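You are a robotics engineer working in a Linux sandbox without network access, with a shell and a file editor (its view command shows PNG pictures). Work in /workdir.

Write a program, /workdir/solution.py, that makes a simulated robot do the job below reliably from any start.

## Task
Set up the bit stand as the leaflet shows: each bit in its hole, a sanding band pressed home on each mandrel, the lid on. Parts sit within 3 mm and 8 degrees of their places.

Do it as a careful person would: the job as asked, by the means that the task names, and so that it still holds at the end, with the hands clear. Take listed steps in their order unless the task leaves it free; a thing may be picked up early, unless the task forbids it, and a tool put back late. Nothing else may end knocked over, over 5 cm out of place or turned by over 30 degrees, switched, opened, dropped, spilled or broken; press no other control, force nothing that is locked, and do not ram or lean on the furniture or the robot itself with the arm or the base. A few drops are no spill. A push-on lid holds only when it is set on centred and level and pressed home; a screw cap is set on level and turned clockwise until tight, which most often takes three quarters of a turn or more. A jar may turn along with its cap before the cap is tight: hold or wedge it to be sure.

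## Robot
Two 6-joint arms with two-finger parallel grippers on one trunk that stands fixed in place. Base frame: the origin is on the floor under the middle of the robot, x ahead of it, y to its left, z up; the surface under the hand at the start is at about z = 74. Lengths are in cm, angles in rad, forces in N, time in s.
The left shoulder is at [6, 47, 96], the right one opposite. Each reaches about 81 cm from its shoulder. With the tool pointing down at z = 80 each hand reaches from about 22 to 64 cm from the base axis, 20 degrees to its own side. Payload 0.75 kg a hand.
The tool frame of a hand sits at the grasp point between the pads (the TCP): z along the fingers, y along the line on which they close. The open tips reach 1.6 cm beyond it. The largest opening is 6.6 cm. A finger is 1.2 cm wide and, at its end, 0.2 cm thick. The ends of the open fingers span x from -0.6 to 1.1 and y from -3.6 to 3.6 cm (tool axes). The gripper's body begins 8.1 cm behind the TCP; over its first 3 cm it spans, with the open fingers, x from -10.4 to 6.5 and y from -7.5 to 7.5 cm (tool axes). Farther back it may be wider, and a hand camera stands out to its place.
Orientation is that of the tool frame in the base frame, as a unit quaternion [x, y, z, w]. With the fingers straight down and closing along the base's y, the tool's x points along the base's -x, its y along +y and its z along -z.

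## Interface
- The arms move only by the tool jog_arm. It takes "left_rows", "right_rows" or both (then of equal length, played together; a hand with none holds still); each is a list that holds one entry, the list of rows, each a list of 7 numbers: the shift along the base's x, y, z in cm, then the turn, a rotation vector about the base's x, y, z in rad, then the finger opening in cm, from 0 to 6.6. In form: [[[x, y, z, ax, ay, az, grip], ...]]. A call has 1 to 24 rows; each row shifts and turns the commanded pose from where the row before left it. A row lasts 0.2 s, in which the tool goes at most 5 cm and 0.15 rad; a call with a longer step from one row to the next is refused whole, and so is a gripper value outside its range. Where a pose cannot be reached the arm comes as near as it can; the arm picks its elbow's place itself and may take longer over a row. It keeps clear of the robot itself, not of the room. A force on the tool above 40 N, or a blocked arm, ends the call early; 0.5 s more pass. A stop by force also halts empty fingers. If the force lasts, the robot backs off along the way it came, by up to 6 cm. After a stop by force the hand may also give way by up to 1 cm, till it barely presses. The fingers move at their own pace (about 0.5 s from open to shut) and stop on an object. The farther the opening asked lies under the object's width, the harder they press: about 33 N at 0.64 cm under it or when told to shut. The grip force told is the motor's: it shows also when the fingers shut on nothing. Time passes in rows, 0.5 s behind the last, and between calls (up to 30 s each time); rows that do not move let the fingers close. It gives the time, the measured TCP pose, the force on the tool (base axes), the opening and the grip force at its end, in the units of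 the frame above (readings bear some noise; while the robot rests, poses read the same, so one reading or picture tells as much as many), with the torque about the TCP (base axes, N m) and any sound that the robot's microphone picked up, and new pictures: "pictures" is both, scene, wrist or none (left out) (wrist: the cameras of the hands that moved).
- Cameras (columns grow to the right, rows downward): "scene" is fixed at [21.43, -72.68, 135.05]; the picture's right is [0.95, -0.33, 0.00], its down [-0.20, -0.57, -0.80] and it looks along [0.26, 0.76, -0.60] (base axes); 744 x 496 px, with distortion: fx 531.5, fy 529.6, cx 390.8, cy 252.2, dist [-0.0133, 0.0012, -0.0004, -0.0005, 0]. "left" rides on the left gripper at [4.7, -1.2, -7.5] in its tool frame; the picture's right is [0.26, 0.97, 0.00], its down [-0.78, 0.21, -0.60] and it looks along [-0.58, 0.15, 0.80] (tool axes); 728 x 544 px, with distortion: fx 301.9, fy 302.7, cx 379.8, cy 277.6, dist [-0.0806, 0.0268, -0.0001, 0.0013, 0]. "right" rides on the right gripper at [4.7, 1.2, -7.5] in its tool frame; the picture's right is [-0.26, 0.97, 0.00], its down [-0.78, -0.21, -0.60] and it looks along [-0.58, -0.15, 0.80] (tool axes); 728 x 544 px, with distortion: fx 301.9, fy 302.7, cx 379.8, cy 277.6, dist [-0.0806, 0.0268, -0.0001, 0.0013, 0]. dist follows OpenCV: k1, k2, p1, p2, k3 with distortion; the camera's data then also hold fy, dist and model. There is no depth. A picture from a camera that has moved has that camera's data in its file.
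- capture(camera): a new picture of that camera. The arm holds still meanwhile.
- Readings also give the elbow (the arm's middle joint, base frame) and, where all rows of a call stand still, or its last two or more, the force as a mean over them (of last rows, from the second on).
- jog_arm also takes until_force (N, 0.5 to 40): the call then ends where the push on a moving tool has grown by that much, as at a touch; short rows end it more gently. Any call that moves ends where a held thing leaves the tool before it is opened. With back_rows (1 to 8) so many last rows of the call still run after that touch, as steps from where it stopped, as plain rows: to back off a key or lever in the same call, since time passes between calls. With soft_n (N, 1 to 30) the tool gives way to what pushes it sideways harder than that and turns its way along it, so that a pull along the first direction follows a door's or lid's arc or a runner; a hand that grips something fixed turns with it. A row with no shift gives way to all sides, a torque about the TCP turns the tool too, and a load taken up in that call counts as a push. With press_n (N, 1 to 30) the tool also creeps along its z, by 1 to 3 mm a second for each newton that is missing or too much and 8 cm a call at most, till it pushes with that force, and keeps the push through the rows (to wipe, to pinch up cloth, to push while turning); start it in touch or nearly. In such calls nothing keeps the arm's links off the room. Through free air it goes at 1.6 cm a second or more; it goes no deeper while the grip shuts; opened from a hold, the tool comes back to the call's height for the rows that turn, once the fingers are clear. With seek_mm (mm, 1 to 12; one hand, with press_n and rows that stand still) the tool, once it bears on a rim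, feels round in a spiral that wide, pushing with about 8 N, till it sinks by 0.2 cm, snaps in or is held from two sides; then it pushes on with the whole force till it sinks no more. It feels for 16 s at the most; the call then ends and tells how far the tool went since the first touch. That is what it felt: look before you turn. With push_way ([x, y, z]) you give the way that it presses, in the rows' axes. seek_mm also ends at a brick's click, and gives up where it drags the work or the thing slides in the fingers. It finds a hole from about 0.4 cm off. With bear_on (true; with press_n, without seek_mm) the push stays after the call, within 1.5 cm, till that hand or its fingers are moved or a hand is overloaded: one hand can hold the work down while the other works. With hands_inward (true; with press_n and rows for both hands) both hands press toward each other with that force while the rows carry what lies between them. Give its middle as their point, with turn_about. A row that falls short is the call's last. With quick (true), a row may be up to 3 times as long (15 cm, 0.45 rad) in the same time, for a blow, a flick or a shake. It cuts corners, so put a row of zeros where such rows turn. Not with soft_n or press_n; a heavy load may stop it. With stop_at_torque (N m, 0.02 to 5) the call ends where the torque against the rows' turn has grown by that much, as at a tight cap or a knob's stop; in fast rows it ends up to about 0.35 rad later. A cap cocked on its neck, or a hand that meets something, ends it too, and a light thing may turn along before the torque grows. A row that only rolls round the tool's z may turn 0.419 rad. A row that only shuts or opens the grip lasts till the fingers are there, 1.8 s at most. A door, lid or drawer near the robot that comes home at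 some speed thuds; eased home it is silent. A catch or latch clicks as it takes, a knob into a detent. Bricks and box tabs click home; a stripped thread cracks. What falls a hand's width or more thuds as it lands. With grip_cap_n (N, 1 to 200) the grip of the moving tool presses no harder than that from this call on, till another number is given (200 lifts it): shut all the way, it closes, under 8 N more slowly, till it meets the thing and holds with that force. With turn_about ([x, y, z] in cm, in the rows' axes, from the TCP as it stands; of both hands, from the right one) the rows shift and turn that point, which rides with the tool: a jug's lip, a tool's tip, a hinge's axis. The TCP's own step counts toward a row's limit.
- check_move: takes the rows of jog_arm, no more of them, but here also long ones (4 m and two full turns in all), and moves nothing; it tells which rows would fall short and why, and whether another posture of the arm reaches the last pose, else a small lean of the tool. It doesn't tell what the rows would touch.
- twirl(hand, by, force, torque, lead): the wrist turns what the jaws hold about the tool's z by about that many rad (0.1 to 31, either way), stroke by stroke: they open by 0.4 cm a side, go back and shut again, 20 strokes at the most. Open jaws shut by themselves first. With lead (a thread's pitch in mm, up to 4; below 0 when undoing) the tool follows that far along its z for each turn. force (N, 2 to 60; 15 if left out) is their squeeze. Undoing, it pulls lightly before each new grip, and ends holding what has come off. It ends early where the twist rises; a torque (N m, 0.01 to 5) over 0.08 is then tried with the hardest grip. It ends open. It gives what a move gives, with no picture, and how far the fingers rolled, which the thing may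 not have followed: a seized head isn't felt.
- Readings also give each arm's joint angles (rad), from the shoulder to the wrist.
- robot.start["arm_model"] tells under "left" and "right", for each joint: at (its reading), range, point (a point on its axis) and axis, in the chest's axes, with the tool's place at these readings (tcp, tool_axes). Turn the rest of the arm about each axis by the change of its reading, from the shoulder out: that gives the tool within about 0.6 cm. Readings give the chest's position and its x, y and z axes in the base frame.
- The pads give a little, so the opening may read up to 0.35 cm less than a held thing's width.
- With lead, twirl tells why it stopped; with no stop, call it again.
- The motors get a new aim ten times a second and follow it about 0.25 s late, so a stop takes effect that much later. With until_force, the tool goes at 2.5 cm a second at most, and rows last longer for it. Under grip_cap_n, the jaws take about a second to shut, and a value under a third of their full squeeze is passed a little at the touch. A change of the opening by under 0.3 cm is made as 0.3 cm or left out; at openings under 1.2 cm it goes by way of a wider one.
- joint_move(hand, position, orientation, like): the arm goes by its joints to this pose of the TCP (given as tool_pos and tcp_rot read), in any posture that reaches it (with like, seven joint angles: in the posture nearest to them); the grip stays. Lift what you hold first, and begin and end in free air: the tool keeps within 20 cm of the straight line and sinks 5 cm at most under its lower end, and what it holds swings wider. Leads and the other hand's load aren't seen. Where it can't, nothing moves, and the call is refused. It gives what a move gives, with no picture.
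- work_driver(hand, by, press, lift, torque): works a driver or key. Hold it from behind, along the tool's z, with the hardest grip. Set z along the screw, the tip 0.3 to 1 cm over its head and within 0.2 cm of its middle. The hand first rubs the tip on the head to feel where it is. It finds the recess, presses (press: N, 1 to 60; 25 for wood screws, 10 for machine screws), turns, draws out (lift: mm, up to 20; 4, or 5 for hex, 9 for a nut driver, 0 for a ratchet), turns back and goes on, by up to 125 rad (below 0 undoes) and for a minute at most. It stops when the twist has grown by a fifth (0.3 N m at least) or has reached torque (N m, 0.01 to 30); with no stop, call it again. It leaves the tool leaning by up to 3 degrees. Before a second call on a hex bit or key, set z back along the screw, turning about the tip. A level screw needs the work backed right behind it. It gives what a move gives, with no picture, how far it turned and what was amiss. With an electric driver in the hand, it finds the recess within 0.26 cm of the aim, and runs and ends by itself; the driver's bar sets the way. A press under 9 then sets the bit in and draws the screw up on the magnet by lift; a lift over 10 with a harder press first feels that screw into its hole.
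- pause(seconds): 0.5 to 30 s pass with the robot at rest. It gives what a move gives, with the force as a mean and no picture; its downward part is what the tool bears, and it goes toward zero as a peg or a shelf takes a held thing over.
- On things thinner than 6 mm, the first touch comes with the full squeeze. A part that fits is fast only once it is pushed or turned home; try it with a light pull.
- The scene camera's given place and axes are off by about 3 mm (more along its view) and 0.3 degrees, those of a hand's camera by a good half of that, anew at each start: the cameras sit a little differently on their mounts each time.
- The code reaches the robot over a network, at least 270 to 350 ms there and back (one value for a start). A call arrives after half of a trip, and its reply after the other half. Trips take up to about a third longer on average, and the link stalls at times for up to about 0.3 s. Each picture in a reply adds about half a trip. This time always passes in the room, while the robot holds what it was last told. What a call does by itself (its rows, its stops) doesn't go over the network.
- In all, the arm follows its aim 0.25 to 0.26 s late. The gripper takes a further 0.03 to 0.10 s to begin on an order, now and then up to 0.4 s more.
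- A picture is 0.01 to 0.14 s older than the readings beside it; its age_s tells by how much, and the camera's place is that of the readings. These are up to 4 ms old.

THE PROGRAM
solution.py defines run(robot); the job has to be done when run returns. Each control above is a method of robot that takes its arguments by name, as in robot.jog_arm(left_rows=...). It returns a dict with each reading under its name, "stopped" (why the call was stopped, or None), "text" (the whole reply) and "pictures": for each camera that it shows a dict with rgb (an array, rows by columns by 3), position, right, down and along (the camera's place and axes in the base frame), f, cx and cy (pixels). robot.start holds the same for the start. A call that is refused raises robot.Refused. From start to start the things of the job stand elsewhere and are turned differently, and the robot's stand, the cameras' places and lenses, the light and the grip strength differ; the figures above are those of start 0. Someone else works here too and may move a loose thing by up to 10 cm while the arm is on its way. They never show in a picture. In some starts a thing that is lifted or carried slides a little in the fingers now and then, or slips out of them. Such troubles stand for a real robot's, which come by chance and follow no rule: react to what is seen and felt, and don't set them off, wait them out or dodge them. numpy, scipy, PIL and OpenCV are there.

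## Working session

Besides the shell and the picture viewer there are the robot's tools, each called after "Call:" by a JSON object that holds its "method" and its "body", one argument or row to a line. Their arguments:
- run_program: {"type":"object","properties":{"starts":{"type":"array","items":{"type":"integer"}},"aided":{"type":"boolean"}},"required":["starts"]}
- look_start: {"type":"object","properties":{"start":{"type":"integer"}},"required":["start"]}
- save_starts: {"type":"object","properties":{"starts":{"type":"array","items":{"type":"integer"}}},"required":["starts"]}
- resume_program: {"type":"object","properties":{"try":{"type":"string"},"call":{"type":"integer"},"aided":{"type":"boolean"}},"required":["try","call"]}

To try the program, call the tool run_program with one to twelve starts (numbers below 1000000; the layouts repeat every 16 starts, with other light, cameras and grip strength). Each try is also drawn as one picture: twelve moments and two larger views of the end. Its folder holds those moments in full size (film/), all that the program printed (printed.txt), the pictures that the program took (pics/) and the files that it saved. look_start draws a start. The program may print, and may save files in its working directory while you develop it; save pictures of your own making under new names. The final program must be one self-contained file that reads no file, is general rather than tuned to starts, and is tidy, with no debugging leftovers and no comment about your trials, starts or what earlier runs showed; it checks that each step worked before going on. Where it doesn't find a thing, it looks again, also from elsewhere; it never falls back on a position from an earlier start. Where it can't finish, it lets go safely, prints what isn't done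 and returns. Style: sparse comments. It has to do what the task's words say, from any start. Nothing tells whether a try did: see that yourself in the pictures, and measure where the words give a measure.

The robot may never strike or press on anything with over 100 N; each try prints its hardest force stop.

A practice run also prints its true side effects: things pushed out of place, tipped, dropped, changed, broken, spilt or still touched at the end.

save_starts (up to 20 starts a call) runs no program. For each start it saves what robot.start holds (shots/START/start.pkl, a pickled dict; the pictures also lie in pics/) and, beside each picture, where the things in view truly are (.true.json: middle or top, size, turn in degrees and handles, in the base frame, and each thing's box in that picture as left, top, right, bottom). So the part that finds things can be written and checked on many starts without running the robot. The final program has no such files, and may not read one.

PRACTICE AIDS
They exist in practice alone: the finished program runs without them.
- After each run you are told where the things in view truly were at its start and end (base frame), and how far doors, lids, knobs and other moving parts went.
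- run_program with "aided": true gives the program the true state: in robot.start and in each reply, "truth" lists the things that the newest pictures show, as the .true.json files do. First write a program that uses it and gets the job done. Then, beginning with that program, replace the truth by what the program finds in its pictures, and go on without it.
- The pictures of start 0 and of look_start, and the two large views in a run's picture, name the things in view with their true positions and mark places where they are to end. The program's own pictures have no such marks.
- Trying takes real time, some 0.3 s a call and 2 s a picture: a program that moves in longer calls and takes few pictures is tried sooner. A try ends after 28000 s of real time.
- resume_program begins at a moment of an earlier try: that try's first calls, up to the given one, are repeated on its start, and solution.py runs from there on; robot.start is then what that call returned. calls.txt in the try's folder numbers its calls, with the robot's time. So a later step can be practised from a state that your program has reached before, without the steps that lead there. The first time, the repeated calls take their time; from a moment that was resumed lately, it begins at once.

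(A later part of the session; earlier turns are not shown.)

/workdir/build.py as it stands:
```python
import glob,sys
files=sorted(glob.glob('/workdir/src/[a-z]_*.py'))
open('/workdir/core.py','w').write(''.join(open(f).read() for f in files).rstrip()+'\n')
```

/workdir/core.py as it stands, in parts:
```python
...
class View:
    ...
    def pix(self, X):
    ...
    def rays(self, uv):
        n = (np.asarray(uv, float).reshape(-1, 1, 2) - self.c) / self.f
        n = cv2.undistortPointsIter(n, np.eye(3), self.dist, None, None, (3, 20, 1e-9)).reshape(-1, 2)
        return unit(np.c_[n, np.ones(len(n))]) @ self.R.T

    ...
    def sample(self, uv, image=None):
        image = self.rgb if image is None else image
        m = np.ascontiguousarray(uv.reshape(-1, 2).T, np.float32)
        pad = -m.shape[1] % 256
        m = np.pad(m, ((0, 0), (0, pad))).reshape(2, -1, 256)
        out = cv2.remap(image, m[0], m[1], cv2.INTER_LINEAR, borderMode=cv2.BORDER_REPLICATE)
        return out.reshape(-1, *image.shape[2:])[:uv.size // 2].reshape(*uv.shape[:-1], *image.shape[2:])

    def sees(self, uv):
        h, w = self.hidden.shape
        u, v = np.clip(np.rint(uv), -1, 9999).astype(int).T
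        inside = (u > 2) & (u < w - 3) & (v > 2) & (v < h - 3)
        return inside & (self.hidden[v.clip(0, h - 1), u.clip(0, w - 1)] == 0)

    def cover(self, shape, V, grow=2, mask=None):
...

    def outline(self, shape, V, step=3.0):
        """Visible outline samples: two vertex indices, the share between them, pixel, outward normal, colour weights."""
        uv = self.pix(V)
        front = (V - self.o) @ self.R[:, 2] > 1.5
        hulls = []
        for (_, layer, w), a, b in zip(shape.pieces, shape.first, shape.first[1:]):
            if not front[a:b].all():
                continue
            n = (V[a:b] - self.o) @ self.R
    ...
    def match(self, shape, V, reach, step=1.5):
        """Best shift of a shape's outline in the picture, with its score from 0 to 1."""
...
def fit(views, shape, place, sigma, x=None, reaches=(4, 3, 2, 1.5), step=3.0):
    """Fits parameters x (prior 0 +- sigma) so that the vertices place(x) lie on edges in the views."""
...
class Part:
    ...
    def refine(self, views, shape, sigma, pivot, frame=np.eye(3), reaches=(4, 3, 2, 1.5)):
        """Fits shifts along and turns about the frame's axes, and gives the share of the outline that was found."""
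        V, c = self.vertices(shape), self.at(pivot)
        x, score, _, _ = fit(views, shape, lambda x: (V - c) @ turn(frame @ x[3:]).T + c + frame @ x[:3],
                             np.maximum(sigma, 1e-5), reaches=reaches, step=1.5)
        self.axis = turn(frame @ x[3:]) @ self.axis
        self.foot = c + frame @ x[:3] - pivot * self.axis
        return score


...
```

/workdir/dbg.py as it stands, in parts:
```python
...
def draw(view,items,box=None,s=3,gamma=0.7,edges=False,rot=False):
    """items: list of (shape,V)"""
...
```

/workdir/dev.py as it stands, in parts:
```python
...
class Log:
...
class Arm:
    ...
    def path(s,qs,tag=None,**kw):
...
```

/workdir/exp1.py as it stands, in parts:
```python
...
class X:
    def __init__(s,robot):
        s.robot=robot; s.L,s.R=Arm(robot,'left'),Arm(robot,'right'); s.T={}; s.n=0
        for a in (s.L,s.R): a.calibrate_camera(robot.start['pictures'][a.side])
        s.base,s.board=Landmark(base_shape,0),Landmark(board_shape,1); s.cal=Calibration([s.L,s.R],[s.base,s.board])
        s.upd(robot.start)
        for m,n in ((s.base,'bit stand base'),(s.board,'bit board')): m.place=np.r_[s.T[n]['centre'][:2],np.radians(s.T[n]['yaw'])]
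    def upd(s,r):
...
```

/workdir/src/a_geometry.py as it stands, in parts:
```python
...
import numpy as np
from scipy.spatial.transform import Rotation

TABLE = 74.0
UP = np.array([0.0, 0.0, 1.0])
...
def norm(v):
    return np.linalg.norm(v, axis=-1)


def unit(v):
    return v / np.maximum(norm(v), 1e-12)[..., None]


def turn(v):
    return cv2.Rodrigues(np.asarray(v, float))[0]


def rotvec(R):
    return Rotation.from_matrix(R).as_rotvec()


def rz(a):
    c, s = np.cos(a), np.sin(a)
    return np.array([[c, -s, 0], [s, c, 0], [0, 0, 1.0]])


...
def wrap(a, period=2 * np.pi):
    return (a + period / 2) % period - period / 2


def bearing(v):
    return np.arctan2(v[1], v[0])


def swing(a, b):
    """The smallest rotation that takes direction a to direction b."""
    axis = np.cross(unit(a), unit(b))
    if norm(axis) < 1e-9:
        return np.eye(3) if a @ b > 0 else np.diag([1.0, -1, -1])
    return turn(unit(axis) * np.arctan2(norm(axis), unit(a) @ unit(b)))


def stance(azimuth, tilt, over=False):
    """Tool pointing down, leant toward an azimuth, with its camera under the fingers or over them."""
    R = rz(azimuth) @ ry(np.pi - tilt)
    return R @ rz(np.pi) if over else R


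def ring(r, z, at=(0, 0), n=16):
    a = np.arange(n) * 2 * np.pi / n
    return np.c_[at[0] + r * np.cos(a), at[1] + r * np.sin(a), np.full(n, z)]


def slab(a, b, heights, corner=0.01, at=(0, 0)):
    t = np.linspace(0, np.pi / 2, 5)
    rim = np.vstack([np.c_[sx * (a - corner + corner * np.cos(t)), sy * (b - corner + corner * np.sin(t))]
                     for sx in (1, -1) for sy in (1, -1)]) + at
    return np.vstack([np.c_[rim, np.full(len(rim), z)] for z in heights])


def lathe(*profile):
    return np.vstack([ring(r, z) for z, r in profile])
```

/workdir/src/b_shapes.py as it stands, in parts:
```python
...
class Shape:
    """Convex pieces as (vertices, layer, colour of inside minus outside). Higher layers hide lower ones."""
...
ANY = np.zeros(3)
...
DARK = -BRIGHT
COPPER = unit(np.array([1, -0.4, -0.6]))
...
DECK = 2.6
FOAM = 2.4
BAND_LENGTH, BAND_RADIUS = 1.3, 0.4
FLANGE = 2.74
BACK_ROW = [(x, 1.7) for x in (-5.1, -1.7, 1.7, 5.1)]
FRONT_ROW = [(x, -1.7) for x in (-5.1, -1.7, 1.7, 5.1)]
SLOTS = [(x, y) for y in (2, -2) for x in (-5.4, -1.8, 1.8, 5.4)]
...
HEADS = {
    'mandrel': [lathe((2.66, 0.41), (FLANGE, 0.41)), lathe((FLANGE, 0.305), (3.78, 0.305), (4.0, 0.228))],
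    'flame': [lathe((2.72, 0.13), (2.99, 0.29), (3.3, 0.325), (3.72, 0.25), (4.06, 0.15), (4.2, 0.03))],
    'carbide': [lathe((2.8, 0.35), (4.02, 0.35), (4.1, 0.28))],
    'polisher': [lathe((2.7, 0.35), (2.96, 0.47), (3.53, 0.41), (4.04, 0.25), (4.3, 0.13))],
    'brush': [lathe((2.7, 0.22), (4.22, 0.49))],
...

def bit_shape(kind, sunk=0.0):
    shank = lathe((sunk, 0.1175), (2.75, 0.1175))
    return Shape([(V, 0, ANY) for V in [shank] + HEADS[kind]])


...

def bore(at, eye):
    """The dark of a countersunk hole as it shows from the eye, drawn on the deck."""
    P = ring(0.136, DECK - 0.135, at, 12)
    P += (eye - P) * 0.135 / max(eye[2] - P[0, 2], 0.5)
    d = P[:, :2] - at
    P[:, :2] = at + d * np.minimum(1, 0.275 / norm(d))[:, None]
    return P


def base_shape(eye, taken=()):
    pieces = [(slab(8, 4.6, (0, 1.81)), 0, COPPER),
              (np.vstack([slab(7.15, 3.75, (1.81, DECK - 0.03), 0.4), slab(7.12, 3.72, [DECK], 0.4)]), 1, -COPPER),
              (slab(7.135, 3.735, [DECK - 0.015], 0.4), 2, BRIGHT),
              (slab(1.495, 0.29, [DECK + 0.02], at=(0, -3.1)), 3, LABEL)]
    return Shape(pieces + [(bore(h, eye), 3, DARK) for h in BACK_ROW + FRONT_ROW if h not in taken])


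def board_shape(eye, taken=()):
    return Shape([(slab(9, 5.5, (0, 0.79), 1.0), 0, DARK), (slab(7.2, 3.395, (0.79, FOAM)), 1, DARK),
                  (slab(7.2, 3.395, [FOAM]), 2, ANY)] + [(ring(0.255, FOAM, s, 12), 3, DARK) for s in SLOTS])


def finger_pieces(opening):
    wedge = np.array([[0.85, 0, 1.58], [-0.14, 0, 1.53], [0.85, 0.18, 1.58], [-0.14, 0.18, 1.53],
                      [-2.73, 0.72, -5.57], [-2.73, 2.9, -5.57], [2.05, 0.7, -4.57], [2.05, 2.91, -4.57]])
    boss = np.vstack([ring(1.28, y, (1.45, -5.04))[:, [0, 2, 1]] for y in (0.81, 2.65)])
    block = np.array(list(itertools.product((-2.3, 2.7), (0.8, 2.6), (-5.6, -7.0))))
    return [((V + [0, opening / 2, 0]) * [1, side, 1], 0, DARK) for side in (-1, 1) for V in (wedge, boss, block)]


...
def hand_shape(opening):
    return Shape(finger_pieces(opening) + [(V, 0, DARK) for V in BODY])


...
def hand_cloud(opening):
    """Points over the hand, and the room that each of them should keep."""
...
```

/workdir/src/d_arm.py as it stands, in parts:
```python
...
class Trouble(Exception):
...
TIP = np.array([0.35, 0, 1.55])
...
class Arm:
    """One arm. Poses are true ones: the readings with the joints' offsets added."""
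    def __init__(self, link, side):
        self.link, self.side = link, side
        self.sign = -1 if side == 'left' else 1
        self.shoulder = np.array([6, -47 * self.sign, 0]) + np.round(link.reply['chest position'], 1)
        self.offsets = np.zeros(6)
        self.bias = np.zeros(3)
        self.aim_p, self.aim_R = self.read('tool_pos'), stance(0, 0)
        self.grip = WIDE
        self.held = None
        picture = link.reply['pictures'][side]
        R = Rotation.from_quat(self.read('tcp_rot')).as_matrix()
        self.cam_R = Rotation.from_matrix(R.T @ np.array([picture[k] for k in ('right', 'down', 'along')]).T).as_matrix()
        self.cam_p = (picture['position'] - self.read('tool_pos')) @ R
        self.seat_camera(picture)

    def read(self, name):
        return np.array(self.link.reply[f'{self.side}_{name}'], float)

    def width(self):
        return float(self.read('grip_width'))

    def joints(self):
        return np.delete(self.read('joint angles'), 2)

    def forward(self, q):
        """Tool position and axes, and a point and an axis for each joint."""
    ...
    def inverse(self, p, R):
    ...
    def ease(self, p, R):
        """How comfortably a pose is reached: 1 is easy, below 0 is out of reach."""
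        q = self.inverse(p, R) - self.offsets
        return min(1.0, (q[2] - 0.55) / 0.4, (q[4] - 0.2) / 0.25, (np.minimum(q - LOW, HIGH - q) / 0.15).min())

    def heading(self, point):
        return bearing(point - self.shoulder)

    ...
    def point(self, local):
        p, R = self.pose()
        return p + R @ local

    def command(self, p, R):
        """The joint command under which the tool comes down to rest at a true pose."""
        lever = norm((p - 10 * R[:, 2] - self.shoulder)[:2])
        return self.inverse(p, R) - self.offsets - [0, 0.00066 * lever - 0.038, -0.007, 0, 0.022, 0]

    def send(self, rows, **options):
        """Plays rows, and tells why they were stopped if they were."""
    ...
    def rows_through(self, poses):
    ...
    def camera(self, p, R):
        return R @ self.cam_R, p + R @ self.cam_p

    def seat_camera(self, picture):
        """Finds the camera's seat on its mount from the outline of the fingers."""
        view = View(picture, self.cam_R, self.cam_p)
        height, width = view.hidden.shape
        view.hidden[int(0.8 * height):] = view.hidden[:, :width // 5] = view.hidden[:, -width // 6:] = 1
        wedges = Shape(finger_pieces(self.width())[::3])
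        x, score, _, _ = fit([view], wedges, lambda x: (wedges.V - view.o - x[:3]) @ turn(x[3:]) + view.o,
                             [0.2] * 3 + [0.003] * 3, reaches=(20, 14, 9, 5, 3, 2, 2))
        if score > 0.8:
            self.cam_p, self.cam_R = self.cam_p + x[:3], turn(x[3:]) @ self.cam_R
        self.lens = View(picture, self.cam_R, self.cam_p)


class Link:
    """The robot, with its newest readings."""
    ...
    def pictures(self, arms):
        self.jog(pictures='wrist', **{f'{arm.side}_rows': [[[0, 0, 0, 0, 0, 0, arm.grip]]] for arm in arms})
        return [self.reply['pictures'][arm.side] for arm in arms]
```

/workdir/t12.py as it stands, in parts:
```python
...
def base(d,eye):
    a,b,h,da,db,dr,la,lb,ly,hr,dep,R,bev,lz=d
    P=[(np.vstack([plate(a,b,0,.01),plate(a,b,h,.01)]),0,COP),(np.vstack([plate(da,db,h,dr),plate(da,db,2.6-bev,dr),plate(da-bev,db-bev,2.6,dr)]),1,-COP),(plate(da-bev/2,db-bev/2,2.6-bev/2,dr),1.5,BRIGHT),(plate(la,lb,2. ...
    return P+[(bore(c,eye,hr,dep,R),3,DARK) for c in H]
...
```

```bash
cd /workdir && python - <<'E'
s=open('src/b_shapes.py').read()
a=s.index('def bit_shape'); b=s.index('def bore(')
s=s[:a]+'''def bit_shape(kind, sunk=0.0, shank=DARK):
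    return Shape([(lathe((sunk, SHANK), (2.75, SHANK)), 0, shank)] + [(V, 0, ANY) for V in HEADS[kind]])


def band_shape(eye):
    end = BAND_LENGTH if eye[2] > 0 else 0
    pieces = [(lathe((0, BAND_RADIUS), (BAND_LENGTH, BAND_RADIUS)), 0, ANY)]
    if abs(unit(eye - end * UP)[2]) > 0.45:
        pieces.append((ring(0.32, end), 1, ANY))
    return Shape(pieces)


'''+s[b:]
s=s.replace("FLANGE = 2.74\n","FLANGE = 2.74\nSHANK = 0.1175\n")
s=s.replace("def base_shape(eye, taken=()):","def base_shape(eye):").replace(" for h in BACK_ROW + FRONT_ROW if h not in taken])"," for h in BACK_ROW + FRONT_ROW])")
s=s.replace("def board_shape(eye, taken=()):","def board_shape():")
s=s.replace("def finger_pieces(",'''def tray_shape():
    return Shape([(slab(9.5, 8.5, (0, TRAY), 1.0), 0, DARK)])


def lid_shape():
    return Shape([(slab(7.55, 4.15, (0, LID_TOP), 0.6), 0, DARK), (lathe((LID_TOP, KNOB), (5.8, KNOB)), 1, COPPER)])


def finger_pieces(''',1)
s=s.replace("FOAM = 2.4\n","FOAM = 2.4\nTRAY = 0.8\nLID_TOP, KNOB = 4.6, 0.8\n")
open('src/b_shapes.py','w').write(s)

s=open('src/c_view.py').read()
s=s.replace('''    def outline(self, shape, V, step=3.0):''','''    def masked(self, things):
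        view = copy.copy(self)
        view.hidden = self.hidden.copy()
        for thing in things:
            self.cover(*thing.model(self.o), mask=view.hidden)
        return view

    def outline(self, shape, V, step=3.0):''')
open('src/c_view.py','w').write(s)

s=open('src/d_arm.py').read()
s=s.replace('''        self.lens = View(picture, self.cam_R, self.cam_p)
''','''        self.lens = View(picture, self.cam_R, self.cam_p)
        pixels = self.lens.rgb[:height // 3:4, ::4].reshape(-1, 3)
        self.gain = 190 / np.median(pixels[pixels.sum(1) > np.percentile(pixels.sum(1), 40)], axis=0)
''')
open('src/d_arm.py','w').write(s)
E
cat > src/e_world.py <<'E'
# ---------------------------------------------------------------- things and the arms' calibration

class Thing:
    """Its frame lies at the middle of its foot, and rides on its carrier: a hand, another thing or None."""

    def __init__(self, kind, t, R=np.eye(3), carrier=None, colour=None):
        self.kind, self.colour = kind, colour
        self.sunk = 0.0
        self.put(np.array(t, float), R, carrier)

    def __str__(self):
        return f'{self.colour} band' if self.colour else self.kind

    def pose(self):
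        if self.carrier is None:
            return self.t, self.R
        p, R = self.carrier.pose()
        return p + R @ self.t, R @ self.R

    def put(self, t, R, carrier):
        p, S = (np.zeros(3), np.eye(3)) if carrier is None else carrier.pose()
        self.t, self.R, self.carrier = (t - p) @ S, S.T @ R, carrier

    def at(self, *local):
        t, R = self.pose()
        return t + R @ np.r_[(0, 0, *np.hstack(local))[-3:]]

    def axis(self):
        return self.pose()[1][:, 2]

    def yaw(self):
        return bearing(self.pose()[1][:, 0])

    def shape(self, eye):
        if self.kind in HEADS:
            return bit_shape(self.kind, self.sunk, ANY if self.sunk else DARK)
        if self.kind in ('base', 'band'):
            return {'base': base_shape, 'band': band_shape}[self.kind](eye)
        return {'board': board_shape, 'tray': tray_shape, 'lid': lid_shape}[self.kind]()

    def model(self, eye=1e3 * UP):
        t, R = self.pose()
        shape = self.shape((eye - t) @ R)
        return shape, shape.V @ R.T + t

    def blocks(self):
        """Upright blocks round the thing: middle, x axis, half sizes and top."""
        shape, V = self.model()
        axis = self.axis()
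        frame = rz(self.yaw() if abs(axis[2]) > 0.7 else bearing(axis))
        for a, b in list(zip(shape.first, shape.first[1:]))[:1 if self.kind == 'band' else 2 + (self.kind in HEADS)]:
            low, high = (V[a:b] @ frame).min(0), (V[a:b] @ frame).max(0)
            yield [*(frame @ (low + high) / 2)[:2], *frame[:2, 0], *(high - low)[:2] / 2, high[2]]

    def refine(self, views, sigma, pivot, frame=np.eye(3), reaches=(4, 3, 2, 1.5)):
        """Fits shifts along and turns about the frame's axes, and gives the share of the outline that was found."""
        (t, R), c = self.pose(), self.at(pivot)
        shape, V = self.model(views[0].o)
        x, score, _, _ = fit(views, shape, lambda x: (V - c) @ turn(frame @ x[3:]).T + c + frame @ x[:3],
                             np.maximum(sigma, 1e-5), reaches=reaches, step=1.5)
        S = turn(frame @ x[3:])
        self.put(S @ (t - c) + c + frame @ x[:3], S @ R, self.carrier)
        return score


class Sight:
    """Where a thing seems to be in one view, fitted from a guess that may be off by some pixels."""

    def __init__(self, view, thing, search, sigma):
        t, R = thing.pose()
        if search:
            middle = view.pix(t + 2 * UP)
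            S = swing(*view.rays([middle, middle + view.match(*thing.model(view.o), search, 2)[0]]))
            t, R = S @ (t - view.o) + view.o, S @ R
        for reaches in ((10, 8, 6, 4), (3, 2, 2)) if search else ((5, 3, 2, 2),):
            shape = thing.shape((view.o - t) @ R)
            V = shape.V @ R.T
            x, self.score, self.cover, self.count = fit([view], shape, lambda x: V @ turn(x[3:]).T + t + x[:3],
                                                        np.repeat(sigma, 3), reaches=reaches)
            t, R = t + x[:3], turn(x[3:]) @ R
        self.t, self.R, self.thing = t, R, thing

    def good(self):
        return self.score > 0.3 and self.count > 60


class Calibration:
    """Finds the joints' offsets from sights of flat things, which mostly stay put between sights."""

    PRIOR = np.array([0.025, 0.02, 0.02, 0.06, 0.03, 0.04])

    def __init__(self, arms):
        self.arms, self.sights = arms, []

    def add(self, arm, sight):
        p, R = arm.pose()
        q = arm.joints()
        sight.arm, sight.q, sight.rest = arm, q, arm.read('tool_pos') - arm.forward(q)[0]
        sight.local_t, sight.local_R = (sight.t - p) @ R, R.T @ sight.R
        sight.place = np.r_[sight.t[:2], bearing(sight.R[:, 0])]
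        self.sights.append(sight)
        del self.sights[20:-30]
        for k in range(6):
            self.improve(k > 1)
        sight.thing.put(np.r_[sight.place[:2], TABLE], rz(sight.place[2]), None)

    def improve(self, robust):
        size = 12 + 3 * len(self.sights)
        H, g = np.zeros((size, size)), np.zeros(size)

        def term(columns, J, miss, noise, tail):
            W = np.linalg.inv(noise)
            if tail:
                W = W / (1 + miss @ W @ miss / tail)
            H[np.ix_(columns, columns)] += J.T @ W @ J
            g[columns] -= J.T @ W @ miss

        for k, arm in enumerate(self.arms):
            term(6 * k + np.arange(6), np.eye(6), arm.offsets, np.diag(self.PRIOR ** 2), 0)
        before = {}
        for k, sight in enumerate(self.sights):
            own, loose = 12 + 3 * k + np.arange(3), sight is self.sights[-1] and not robust
            p, R, points, axes = sight.arm.forward(sight.q + sight.arm.offsets)
            t = p + sight.rest + R @ sight.local_t
            sight.miss = np.r_[t - [*sight.place[:2], TABLE], rotvec(R @ sight.local_R @ rz(-sight.place[2]))]
            J = np.vstack([np.cross(axes, t - points).T, axes.T])
            noise = 4 * sight.cover + J @ J.T * 0.001 ** 2 + np.diag([0.03] * 3 + [0.002] * 3) ** 2
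            term(np.r_[6 * self.arms.index(sight.arm) + np.arange(6), own], np.c_[J, -np.eye(6)[:, [0, 1, 5]]],
                 sight.miss, noise, 0 if loose else 15)
            if sight.thing in before:
                place, columns = before[sight.thing]
                step = sight.place - place
                step[2] = wrap(step[2])
                if norm(step * [1, 1, 10]) < 4:
                    term(np.r_[own, columns], np.c_[np.eye(3), -np.eye(3)], step,
                         np.diag([0.03, 0.03, 0.003]) ** 2, 0 if loose else 6)
            before[sight.thing] = sight.place, own
        change = np.linalg.solve(H, g)
        for k, arm in enumerate(self.arms):
            arm.offsets = arm.offsets + change[6 * k:6 * k + 6]
        for sight, step in zip(self.sights, change[12:].reshape(-1, 3)):
            sight.place = sight.place + step


E
cat > src/f_find.py <<'E'
# ---------------------------------------------------------------- finding things

NEAR, FAR, SIDE = 27.0, 66.0, 52.0
CELL = 0.4
GRID = np.stack(np.meshgrid(np.arange(NEAR - 6, FAR + 10, CELL), np.arange(-SIDE, SIDE, CELL), indexing='ij'), -1)
FOOTPRINT = {'base': (8, 4.6), 'board': (9, 5.5), 'tray': (9.5, 8.5), 'lid': (7.55, 4.15)}


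def top_view(view, z):
    """The picture laid flat at a height, and where it shows the table's working part."""
    X = np.dstack([GRID, np.full(GRID.shape[:2], z)])
    uv = view.pix(X)
    seen = view.sees(uv.reshape(-1, 2)).reshape(uv.shape[:2]) & (unit(X - view.o) @ view.R[:, 2] > 0.55)
    return view.sample(uv), seen & (GRID[..., 0] > NEAR) & (GRID[..., 0] < FAR + 2)


def find_flat(view, kind):
    """Likely places of the base, the bit board or the band tray, best first."""
    rgb, seen = top_view(view, TABLE + {'base': 1.8, 'board': 1.5, 'tray': TRAY}[kind])
    grey = rgb.mean(-1) + 1
    if kind == 'base':
        mark = np.clip(((rgb[..., 0] - rgb[..., 1:].mean(-1)) / grey - 0.04) / 0.1, 0, 1)
    else:
        share = grey / np.percentile(grey[seen], 70) if seen.any() else grey
        dark = np.clip((0.5 - share) / 0.15, 0, 1)
        mark = dark if kind == 'board' else np.clip((0.85 - share) / 0.1, 0, 1) - dark
    a, b = (7.2, 3.4) if kind == 'board' else FOOTPRINT[kind]
    s = np.arange(-36, 37) * CELL
    found = []
    for yaw in np.arange(0, np.pi, np.pi / 36):
        x, y = np.moveaxis(np.stack(np.meshgrid(s, s, indexing='ij'), -1) @ rz(yaw)[:2, :2], -1, 0)
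        out = np.maximum(np.abs(x) - a, np.abs(y) - b)
        inside = (out < 0) & (out > (-1.0 if kind == 'base' else -3.0))
        around = (out > 0.6) & (out < 2.5) | (out < -2) & (kind == 'base')
        means = []
        for zone in (inside, around):
            total, count = (cv2.filter2D(np.float32(m), -1, np.float32(zone / zone.sum()), borderType=cv2.BORDER_CONSTANT)
                            for m in (mark * seen, seen))
            means.append(total / np.maximum(count, 0.6 if zone is inside else 0.3))
        score = means[0] - means[1]
        k = np.unravel_index(score.argmax(), score.shape)
        found.append((score[k], np.r_[GRID[k], TABLE], yaw))
    score, t, yaw = max(found, key=lambda f: f[0])
    if score < 0.15:
        return []
    return [Thing(kind, t, rz(yaw + d)) for d in ((0, np.pi) if kind == 'base' else (0, np.pi / 2) if kind == 'tray' else (0,))]


def label_shown(view, t, R):
    """How much pinker the deck is where the label should be than across from it."""
    spots = np.c_[np.linspace(-1.2, 1.2, 7), np.full(7, -3.1), np.full(7, DECK)]
    pink = []
    for side in (1, -1):
        uv = view.pix(spots * [1, side, 1] @ R.T + t)
        rgb = view.sample(uv)[view.sees(uv)]
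        pink.append(np.median((rgb[:, 0] - rgb[:, 1]) / (rgb.mean(1) + 1)) if len(rgb) > 1 else 0.12)
    return pink[0] - pink[1]


E
cat > src/g_scene.py <<'E'
# ---------------------------------------------------------------- looking and moving about

SPOTS = [(364, 130), (220, 120), (510, 120)]


def beyond_wall(points):
    """How far points reach into the leaflet's place at the back of the table."""
    return np.where(np.abs(points[:, 1] - 5) < 27, points[:, 0] - FAR - 0.3 * (points[:, 2] - TABLE), -10)


class Scene:
    def __init__(self, robot):
        self.link = Link(robot)
        self.arms = self.left, self.right = Arm(self.link, 'left'), Arm(self.link, 'right')
        self.calibration = Calibration(self.arms)
        self.things = []
        self.base = self.board = self.tray = self.lid = None

    def other(self, arm):
        return self.right if arm is self.left else self.left

    def blocks(self, without=()):
        return np.array([b for thing in self.things if thing not in without and thing.carrier not in self.arms
                         for b in thing.blocks()]).reshape(-1, 7)

    @staticmethod
    def gaps(points, blocks):
        """Sideways and upward distances of points from blocks."""
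        d = points[:, None, :2] - blocks[:, :2]
        x = np.abs(d[..., 0] * blocks[:, 2] + d[..., 1] * blocks[:, 3]) - blocks[:, 4]
        y = np.abs(d[..., 1] * blocks[:, 2] - d[..., 0] * blocks[:, 3]) - blocks[:, 5]
        side = np.hypot(np.maximum(x, 0), np.maximum(y, 0)) + np.minimum(np.maximum(x, y), 0)
        return side, points[:, None, 2] - blocks[:, 6]

    def room(self, p, R, opening, blocks):
        """The room that a hand at a pose has to spare."""
        points, need = hand_cloud(round(opening, 1))
        points = points @ R.T + p
        room = np.minimum(points[:, 2] - TABLE + 0.3, -beyond_wall(points)) - need
        low = points[:, 2] < TABLE + 12
        if low.any() and len(blocks):
            room[low] = np.minimum(room[low], np.maximum(*self.gaps(points[low], blocks)).min(1) - need[low])
        return room.min()

    @staticmethod
    def cloud(arm, p, R, opening=None):
        points = hand_cloud(round(arm.grip if opening is None else opening, 1))[0]
        if arm.held and opening is None:
            points = np.vstack([points, arm.held.shape(UP).V[::3] @ arm.held.R.T + arm.held.t])
        return points @ R.T + p

    def park(self, arm):
        self.travel(arm, np.array([27, -32 * arm.sign, 99.0]), stance(0.4 * arm.sign, 0.1), polite=False)

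    def travel(self, arm, p, R, polite=True):
        """Goes up, across by the joints and down again to a pose, clear of the things and the other hand."""
        q0, q1 = arm.inverse(arm.aim_p, arm.aim_R), arm.command(p, R)
        end, end_R = arm.forward(q1)[:2]
        n = int(max(norm(end - arm.aim_p) / 2.5, np.abs(q1 - q0).max() / 0.09)) + 2
        shares = (1 - np.cos(np.pi * np.arange(n + 1) / n)) / 4 + np.arange(n + 1) / n / 2
        blocks, poses, heights = self.blocks(), [], []
        theirs = cKDTree(self.cloud(self.other(arm), *self.other(arm).pose()))
        for share in shares:
            q = q0 + share * (q1 - q0)
            points = self.cloud(arm, *arm.forward(q + arm.offsets)[:2])
            side, over = self.gaps(points, blocks)
            lowest = min(np.where(side < 2, over, 99).min(initial=99), points[:, 2].min() - TABLE)
            via, via_R = arm.forward(q)[:2]
            rise = max(3.0 - lowest, 0, arm.aim_p[2] + share * (end[2] + 2.5 - arm.aim_p[2]) - via[2])
            via[0] -= max(0, beyond_wall(points + rise * UP).max())
            poses.append((via, via_R))
            heights.append(via[2] + rise)
            if polite and theirs.query(points[::2] + rise * UP)[0].min() < 3:
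                self.park(self.other(arm))
                return self.travel(arm, p, R, False)
        for k, (via, _) in enumerate(poses):
            via[2] = max(h - 0.7 * max(abs(j - k) - 1, 0) for j, h in enumerate(heights))
        steps = int((poses[-1][0][2] - end[2]) / 1.5) + 1
        down = [(poses[-1][0] + (end - poses[-1][0]) * k / steps, end_R) for k in range(steps + 1)]
        arm.bias = np.zeros(3)
        stopped = arm.send(arm.rows_through(poses[:1] + poses + down))
        if stopped:
            raise Trouble(f'the {arm.side} arm was stopped on its way: {stopped}')
        at, at_R = arm.pose()
        if norm(at - p) > 2.2 or norm(rotvec(at_R @ R.T)) > 0.12:
            arm.aim_p, arm.aim_R = arm.aim_p + at - p, at_R @ R.T @ arm.aim_R
            if polite is None:
                raise Trouble(f'the {arm.side} arm does not get there')
            self.travel(arm, p, R, None)

    def look(self, *arms):
        """A view from each of these hands, with both hands masked out."""
        views = []
        for arm, picture in zip(arms, self.link.pictures(arms)):
            arm.bias = np.zeros(3)
            view = View(picture, *arm.camera(*arm.pose()), arm.gain)
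            view.arm = arm
            for one in self.arms:
                p, R = one.pose()
                shape = Shape(finger_pieces(one.width())) if one is arm else hand_shape(one.width())
                view.cover(shape, shape.V @ R.T + p, 2 if one is arm else 3, view.hidden)
            views.append(view)
        return views

    def clear_of(self, view, thing):
        """The view with all that stands in front of a thing masked out."""
        if thing.kind in FOOTPRINT:
            return view.masked([t for t in self.things if t.kind not in FOOTPRINT])
        far = norm(thing.at(1) - view.o)
        return view.masked([t for t in self.things if t is not thing and t.kind not in FOOTPRINT
                            and norm(t.at(1) - view.o) < far])

    def register(self, view, thing, search=0, learn=False):
        """Corrects a view and its hand's position by a flat thing in it. Tells whether the thing was there."""
        loose = len([s for s in self.calibration.sights if s.arm is view.arm]) < 4
        sight = Sight(self.clear_of(view, thing), thing, search, (1, 0.05) if loose else (0.4, 0.02) if search else (0.15, 0.005))
        if not sight.good():
            return False
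        if learn:
            self.calibration.add(view.arm, sight)
        t, R = thing.pose()
        view.R, view.o = R @ sight.R.T @ view.R, R @ sight.R.T @ (view.o - sight.t) + t
        arm = view.arm
        arm.bias = arm.bias + view.o + view.R @ arm.cam_R.T @ (TIP - arm.cam_p) - arm.point(TIP)
        return True

    def viewpoints(self, arm, target, distances, over=(False,)):
        """Reachable poses that show a point beside the fingers, each with its line of sight and distance."""
        for turned, tilt, flip in itertools.product(np.arange(-0.9, 0.91, 0.225), np.arange(0, 1.1, 0.15), over):
            R = stance(arm.heading(target) + turned, tilt, flip)
            for ray, distance in itertools.product(arm.lens.rays(SPOTS) @ R.T, distances):
                p = target - distance * ray - R @ arm.cam_p
                if ray[2] < -0.35 and arm.ease(p, R) > 0.5:
                    yield p, R, ray, distance

    def vantage(self, arm, target, merit, distances=(22, 26), over=(False,), avoid=None):
        """Goes to the free viewpoint of most merit. The other hand stays, or will be, at the points to avoid."""
        blocks, theirs = self.blocks(), None if avoid is None else cKDTree(avoid)
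        for p, R, ray, distance in sorted(self.viewpoints(arm, target, distances, over), key=lambda c: -merit(*c)):
            if self.room(p, R, arm.grip, blocks) < 2:
                continue
            if theirs is None or (theirs.query(self.cloud(arm, p, R))[0].min() > 3.5
                                  and theirs.query(target - np.arange(3, distance)[:, None] * ray)[0].min() > 1.2):
                return self.travel(arm, p, R)
        raise Trouble(f'the {arm.side} hand finds no place to look from')

    def view_from_above(self, arm, target, distances=(24, 28), aside=0.0):
        self.vantage(arm, target, lambda p, R, ray, d: ray @ unit(rz(arm.heading(target) + aside) @ [0.4, 0, -1]) - 0.002 * d, distances)
        return self.look(arm)[0]

    def identify(self, view, kind):
        """A sight of the base, the board or the tray, wherever it is in the view."""
        sights = [Sight(view, guess, 24, (1, 0.05)) for guess in find_flat(view, kind)]
        if kind == 'base':
            sights = [s for s in sights if label_shown(view, s.t, s.R) > 0.08]
        sights = [s for s in sights if s.good() and abs(s.t[2] - TABLE) < 3.5 and s.R[2, 2] > 0.98]
        return max(sights, key=lambda s: s.score, default=None)

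    def find(self, kind, arm, places):
        """Looks for a flat thing at one place after another."""
        for k, place in enumerate(places):
            view = self.view_from_above(arm, np.array([*place, TABLE + 1.5]), (27, 32), 0.6 * (k % 3 - 1) * (k > 0))
            sight = self.identify(view.masked([a.held for a in self.arms if a.held]), kind)
            if sight:
                if getattr(self, kind) is None:
                    setattr(self, kind, sight.thing)
                    self.things.append(sight.thing)
                thing = sight.thing = getattr(self, kind)
                if kind != 'base' and np.cos(thing.yaw() - bearing(sight.R[:, 0])) < 0:
                    sight.R, sight.cover = sight.R @ rz(np.pi), sight.cover
                self.calibration.add(arm, sight)
                return thing
        raise Trouble(f'the {kind} is not to be seen')

    def refind(self, thing, arm):
        return self.find(thing.kind, arm, thing.at(0)[:2] + np.array([(0, 0), (-4, 8), (-4, -8), (4, 0), (-8, 0)]))

    def calibrate(self):
        """Looks at the base from unlike postures, so that each arm's offsets show."""
        self.park(self.right)
        self.find('base', self.left, [(50, 7), (48, 16), (48, -3), (54, 7), (40, 7)])
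        self.refind(self.base, self.right)
        for arm, count in ((self.right, 3), (self.left, 7), (self.right, 4)):
            for _ in range(count):
                used = np.array([s.q + arm.offsets for s in self.calibration.sights if s.arm is arm])
                novelty = lambda p, R, ray, d: (norm((arm.inverse(p, R) - used) * [2, 1, 1, 1, 1, 0.4]).min()
                                                - 0.02 * d - 3 * max(ray[2] + 0.65, 0))
                self.vantage(arm, self.base.at(2), novelty, (19, 24) if len(used) > 2 else (25,), (False, True))
                if not self.register(self.look(arm)[0], self.base, 40 if len(used) < 4 else 16, True):
                    self.refind(self.base, arm)


E
sed -i 's/^from scipy.spatial.transform import Rotation/from scipy.spatial import cKDTree\nfrom scipy.spatial.transform import Rotation/' src/a_geometry.py
python build.py && cat > dv.py <<'E'
"""dev helpers: tracing of core"""
import core, dbg, cv2, numpy as np, time, pickle
from core import *
np.set_printoptions(precision=2,suppress=True,linewidth=200)
class D: n=0; T={}; truth=[]; views=[]; S=None; pics=True
def save(im,name):
    D.n+=1
    if D.pics: cv2.imwrite(f'd{D.n:03d}_{name}.jpg',im,[cv2.IMWRITE_JPEG_QUALITY,90])
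def wrapm(cls,name,after):
    f=getattr(cls,name)
    def g(*a,**k):
        r=f(*a,**k); after(r,*a,**k); return r
    setattr(cls,name,g)
def upd(r,link,**k):
    t=link.reply.get('truth')
    if t and k.get('pictures'):
        D.truth=t
        for x in t: D.T[x['name']]=x
wrapm(Link,'jog',upd)
def near(p,r=3): return [(t['name'],t['centre'],t['tilt'],t['yaw']) for t in D.truth if np.linalg.norm(np.array(t['centre'][:2])-p[:2])<r and t['size'][0]<2]
def shade(view):
    v=copy.copy(view); v.rgb=view.rgb*np.where(view.hidden[...,None]>0,[.8,.8,1.15],1); return v
E
cat > exp5.py <<'E'
from dv import *
def added(r,cal,arm,s):
    print(' sight',arm.side,s.thing.kind,'%.2f %d'%(s.score,s.count),s.miss[:3]*10,np.degrees(s.miss[3:]),s.place,arm.offsets*1000)
wrapm(Calibration,'add',added)
def reg(r,S,view,thing,*a,**k):
    if not r: print(' NOT registered')
    save(dbg.draw(shade(view),[thing.model(view.o)],None,1,rot=True),view.arm.side)
wrapm(Scene,'register',reg)
def run(robot):
    S=Scene(robot); t=time.process_time()
    S.calibrate()
    S.find('board',S.left,[(51,31),(48,22),(48,40)])
    S.find('tray',S.right,[(50,-25),(48,-15),(48,-35)])
    for s in S.calibration.sights: print(s.arm.side,s.thing.kind,s.miss[:3]*10,np.degrees(s.miss[3:]),s.place)
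    for t_,n in ((S.base,'bit stand base'),(S.board,'bit board'),(S.tray,'band board')): print(n,t_.t,np.degrees(t_.yaw()).round(1),D.T[n]['centre'],D.T[n]['yaw'])
    print('cpu',time.process_time()-t)
E
cat > solution.py <<'E'
import sys, traceback; sys.path.append('/workdir')
from dev import Log
import exp5 as exp
def run(robot):
    robot=Log(robot); out=sys.stdout; sys.stdout=open('out.txt','w',buffering=1)
    try: exp.run(robot)
    except Exception: traceback.print_exc(file=sys.stdout)
    finally: robot.save(); sys.stdout.close(); sys.stdout=out
E
```

```text
(no output)
```

Call:
{"method": "run_program", "body": {
  "starts": [3],
  "aided": true
}}

```text
start 3: the program ran to its end; ended at 238 s after 61 calls; force stops 0; side effects: none; picture: runs/019_start3/film.png
truly, at the start (base frame, cm): bit stand base middle [50.9, 5.3, 75.3], turned -91.0 degrees; ceramic flame bit middle [52.2, 24.4, 77.1], turned -106.0 degrees; carbide barrel bit middle [50.4, 32.4, 77.0], turned -106.0 degrees; silicone polisher bit middle [47.4, 22.0, 77.2], turned -106.0 degrees; nylon brush bit middle [53.2, 27.9, 77.1], turned -106.0 degrees; band mandrel middle [49.4, 28.9, 77.0], turned -106.0 degrees; band mandrel middle [48.4, 25.4, 77.0], turned -106.0 degrees; band mandrel middle [54.2, 31.3, 77.0], turned -106.0 degrees; band mandrel middle [51.3, 20.9, 77.0], turned -106.0 degrees; bit stand lid middle [53.9, -20.9, 77.7], turned 61.0 degrees; brown sanding band middle [55.2, -40.5, 74.4], turned 70.0 degrees; yellow sanding band middle [41.3, 0.1, 74.4], turned -133.0 degrees; pink sanding band middle [44.5, -7.6, 74.4], turned -68.0 degrees; blue sanding band middle [50.3, -36.0, 74.4], turned 80.0 degrees; band board middle [50.1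, -25.3, 74.6], turned -95.0 degrees; bit board middle [50.8, 26.6, 75.2], turned -106.0 degrees
truly, at the end (base frame, cm): bit stand base middle [50.9, 5.3, 75.3], turned -91.0 degrees; ceramic flame bit middle [52.2, 24.4, 77.1], turned -106.0 degrees; carbide barrel bit middle [50.4, 32.4, 77.0], turned -106.0 degrees; silicone polisher bit middle [47.4, 22.0, 77.2], turned -106.0 degrees; nylon brush bit middle [53.2, 27.9, 77.1], turned -106.0 degrees; band mandrel middle [49.4, 28.9, 77.0], turned -106.0 degrees; band mandrel middle [48.4, 25.4, 77.0], turned -106.0 degrees; band mandrel middle [54.2, 31.3, 77.0], turned -106.0 degrees; band mandrel middle [51.3, 20.9, 77.0], turned -106.0 degrees; bit stand lid middle [53.9, -20.9, 77.7], turned 61.0 degrees; brown sanding band middle [55.2, -40.5, 74.4], turned 70.0 degrees; yellow sanding band middle [41.3, 0.1, 74.4], turned -133.0 degrees; pink sanding band middle [44.5, -7.6, 74.4], turned -68.0 degrees; blue sanding band middle [50.3, -36.0, 74.4], turned 80.0 degrees; bit board middle [50.8, 26.6, 75.2], turned -106.0 degrees; band board middle [50.1, -25.3, 74.6], turned -95.0 degrees
```

```bash
cd /workdir && cat $(ls -d runs/* | tail -1)/out.txt
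```

```text
 sight left base 0.55 335 [-0.11  0.06  0.15] [0.11 0.17 0.02] [51.43  5.81 -1.58] [  0.     3.12  -1.63 -27.44 -16.95  -1.05]
 sight right base 0.49 313 [-0.01 -0.02  0.03] [-0.01  0.01 -0.  ] [50.89  5.23 -1.59] [ 1.02  3.56 -0.52  0.02 -5.44 -2.75]
 sight right base 0.52 308 [ 0.17 -0.08 -0.17] [ 0.09 -0.02  0.07] [50.9   5.21 -1.59] [ 3.37  5.37 -5.75 -5.97 -0.85  0.69]
 sight right base 0.44 288 [-0.03  0.03  0.3 ] [0.05 0.02 0.02] [50.89  5.2  -1.59] [ 3.34  5.17 -5.09 -6.08 -1.1   0.01]
 sight right base 0.53 333 [-0.16  0.42 -0.27] [-0.07 -0.02  0.06] [50.9   5.22 -1.59] [ 3.23  5.18 -5.09 -6.55 -0.23  0.66]
 sight left base 0.43 281 [ 0.34 -0.39 -0.13] [-0.29 -0.1  -0.19] [51.13  5.06 -1.6 ] [ 10.12   6.58  -4.17 -24.29 -25.77 -16.39]
 sight left base 0.45 267 [ 0.65 -0.16 -0.15] [-0.21 -0.1  -0.13] [51.02  5.18 -1.6 ] [ 10.68   2.87   1.84 -25.49 -24.79 -13.8 ]
 sight left base 0.54 426 [ 0.08 -0.31 -0.03] [-0.09 -0.03 -0.07] [50.98  5.22 -1.6 ] [ 10.33   0.73   5.07 -24.77 -23.87 -14.66]
 sight left base 0.46 336 [ 0.09  0.31 -0.04] [0.1  0.02 0.11] [50.98  5.24 -1.6 ] [ 10.53   0.8    5.04 -24.46 -23.47 -14.6 ]
 sight left base 0.55 425 [ 0.21 -0.45 -0.07] [-0.44 -0.08 -0.13] [50.99  5.23 -1.6 ] [ 10.41   0.74   5.25 -24.83 -23.37 -14.87]
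 sight left base 0.47 272 [ 0.51 -0.28  0.12] [-0.43  0.03  0.05] [50.98  5.26 -1.6 ] [ 10.54   0.13   6.25 -25.74 -23.48 -13.66]
 sight left base 0.57 372 [ 0.08 -0.37 -0.28] [-0.24 -0.04 -0.08] [50.97  5.25 -1.6 ] [ 10.51  -0.74   7.37 -26.   -23.33 -13.18]
 sight right base 0.56 407 [0.07 0.22 0.46] [0.21 0.07 0.11] [51.    5.25 -1.59] [ 3.22  7.35 -8.31 -7.25 -0.61  2.76]
 sight right base 0.56 347 [-0.18  0.54  0.  ] [ 0.31 -0.06  0.13] [50.97  5.25 -1.59] [ 3.01  6.81 -7.34 -7.74 -0.3   3.17]
 sight right base 0.49 415 [ 0.05 -0.    0.17] [ 0.1  -0.02  0.  ] [50.96  5.24 -1.59] [ 2.98  6.88 -7.25 -7.76 -0.16  2.68]
 sight right base 0.57 369 [ 0.08  0.37 -0.  ] [ 0.24 -0.15  0.1 ] [50.95  5.24 -1.59] [ 2.97  6.35 -6.42 -7.89  0.08  3.02]
 sight left board 0.83 521 [-1.06  0.08 -2.7 ] [-0.05  0.3  -0.05] [50.99 26.57  1.29] [ 10.99  -0.47   6.35 -25.92 -23.64 -12.08]
 sight right tray 0.85 183 [-0.34 -0.14 -0.61] [0.13 0.29 0.02] [ 50.15 -25.26   1.48] [ 2.69  6.53 -6.9  -7.82 -0.07  2.77]
left base [-0.27  0.44 -0.14] [ 0.04  0.08 -0.11] [50.94  5.24 -1.6 ]
right base [ 0.29 -0.99 -0.23] [-0.33 -0.11 -0.06] [50.94  5.23 -1.6 ]
right base [ 0.32 -0.07 -0.17] [ 0.15 -0.04  0.14] [50.94  5.23 -1.59]
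right base [-0.03  0.1   0.37] [0.15 0.05 0.14] [50.94  5.23 -1.59]
right base [-0.12  0.25 -0.31] [ 0.04 -0.08  0.19] [50.94  5.24 -1.59]
left base [-0.1  -0.45  0.34] [-0.33 -0.   -0.26] [50.94  5.24 -1.6 ]
left base [ 0.1  -0.32  0.21] [-0.27 -0.01 -0.17] [50.95  5.24 -1.6 ]
left base [ 0.12 -0.45  0.31] [-0.16 -0.05 -0.12] [50.96  5.24 -1.6 ]
left base [-0.08  0.53  0.08] [0.12 0.06 0.13] [50.96  5.24 -1.6 ]
left base [ 0.18 -0.44  0.2 ] [-0.46 -0.06 -0.16] [50.97  5.24 -1.6 ]
left base [ 0.55 -0.09  0.32] [-0.42  0.07  0.02] [50.98  5.23 -1.6 ]
left base [ 0.11 -0.55 -0.07] [-0.31 -0.06 -0.17] [50.98  5.22 -1.6 ]
right base [0.05 0.07 0.38] [0.18 0.1  0.13] [50.97  5.22 -1.59]
right base [-0.13  0.51 -0.02] [ 0.28 -0.06  0.12] [50.97  5.23 -1.59]
right base [ 0.09 -0.12  0.25] [ 0.1  -0.02 -0.01] [50.97  5.23 -1.59]
right base [0.11 0.44 0.11] [ 0.26 -0.17  0.1 ] [50.97  5.24 -1.59]
left board [-1.07  0.08 -2.7 ] [-0.05  0.3  -0.05] [51.   26.59  1.29]
right tray [-0.34 -0.14 -0.61] [0.13 0.29 0.02] [ 50.15 -25.26   1.48]
bit stand base [50.95  5.24 74.  ] -91.3 [50.9, 5.3, 75.3] -91.0
bit board [50.99 26.57 74.  ] 74.0 [50.8, 26.6, 75.2] -106.0
band board [ 50.15 -25.26  74.  ] 84.5 [50.1, -25.3, 74.6] -95.0
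cpu 5.090066801
```

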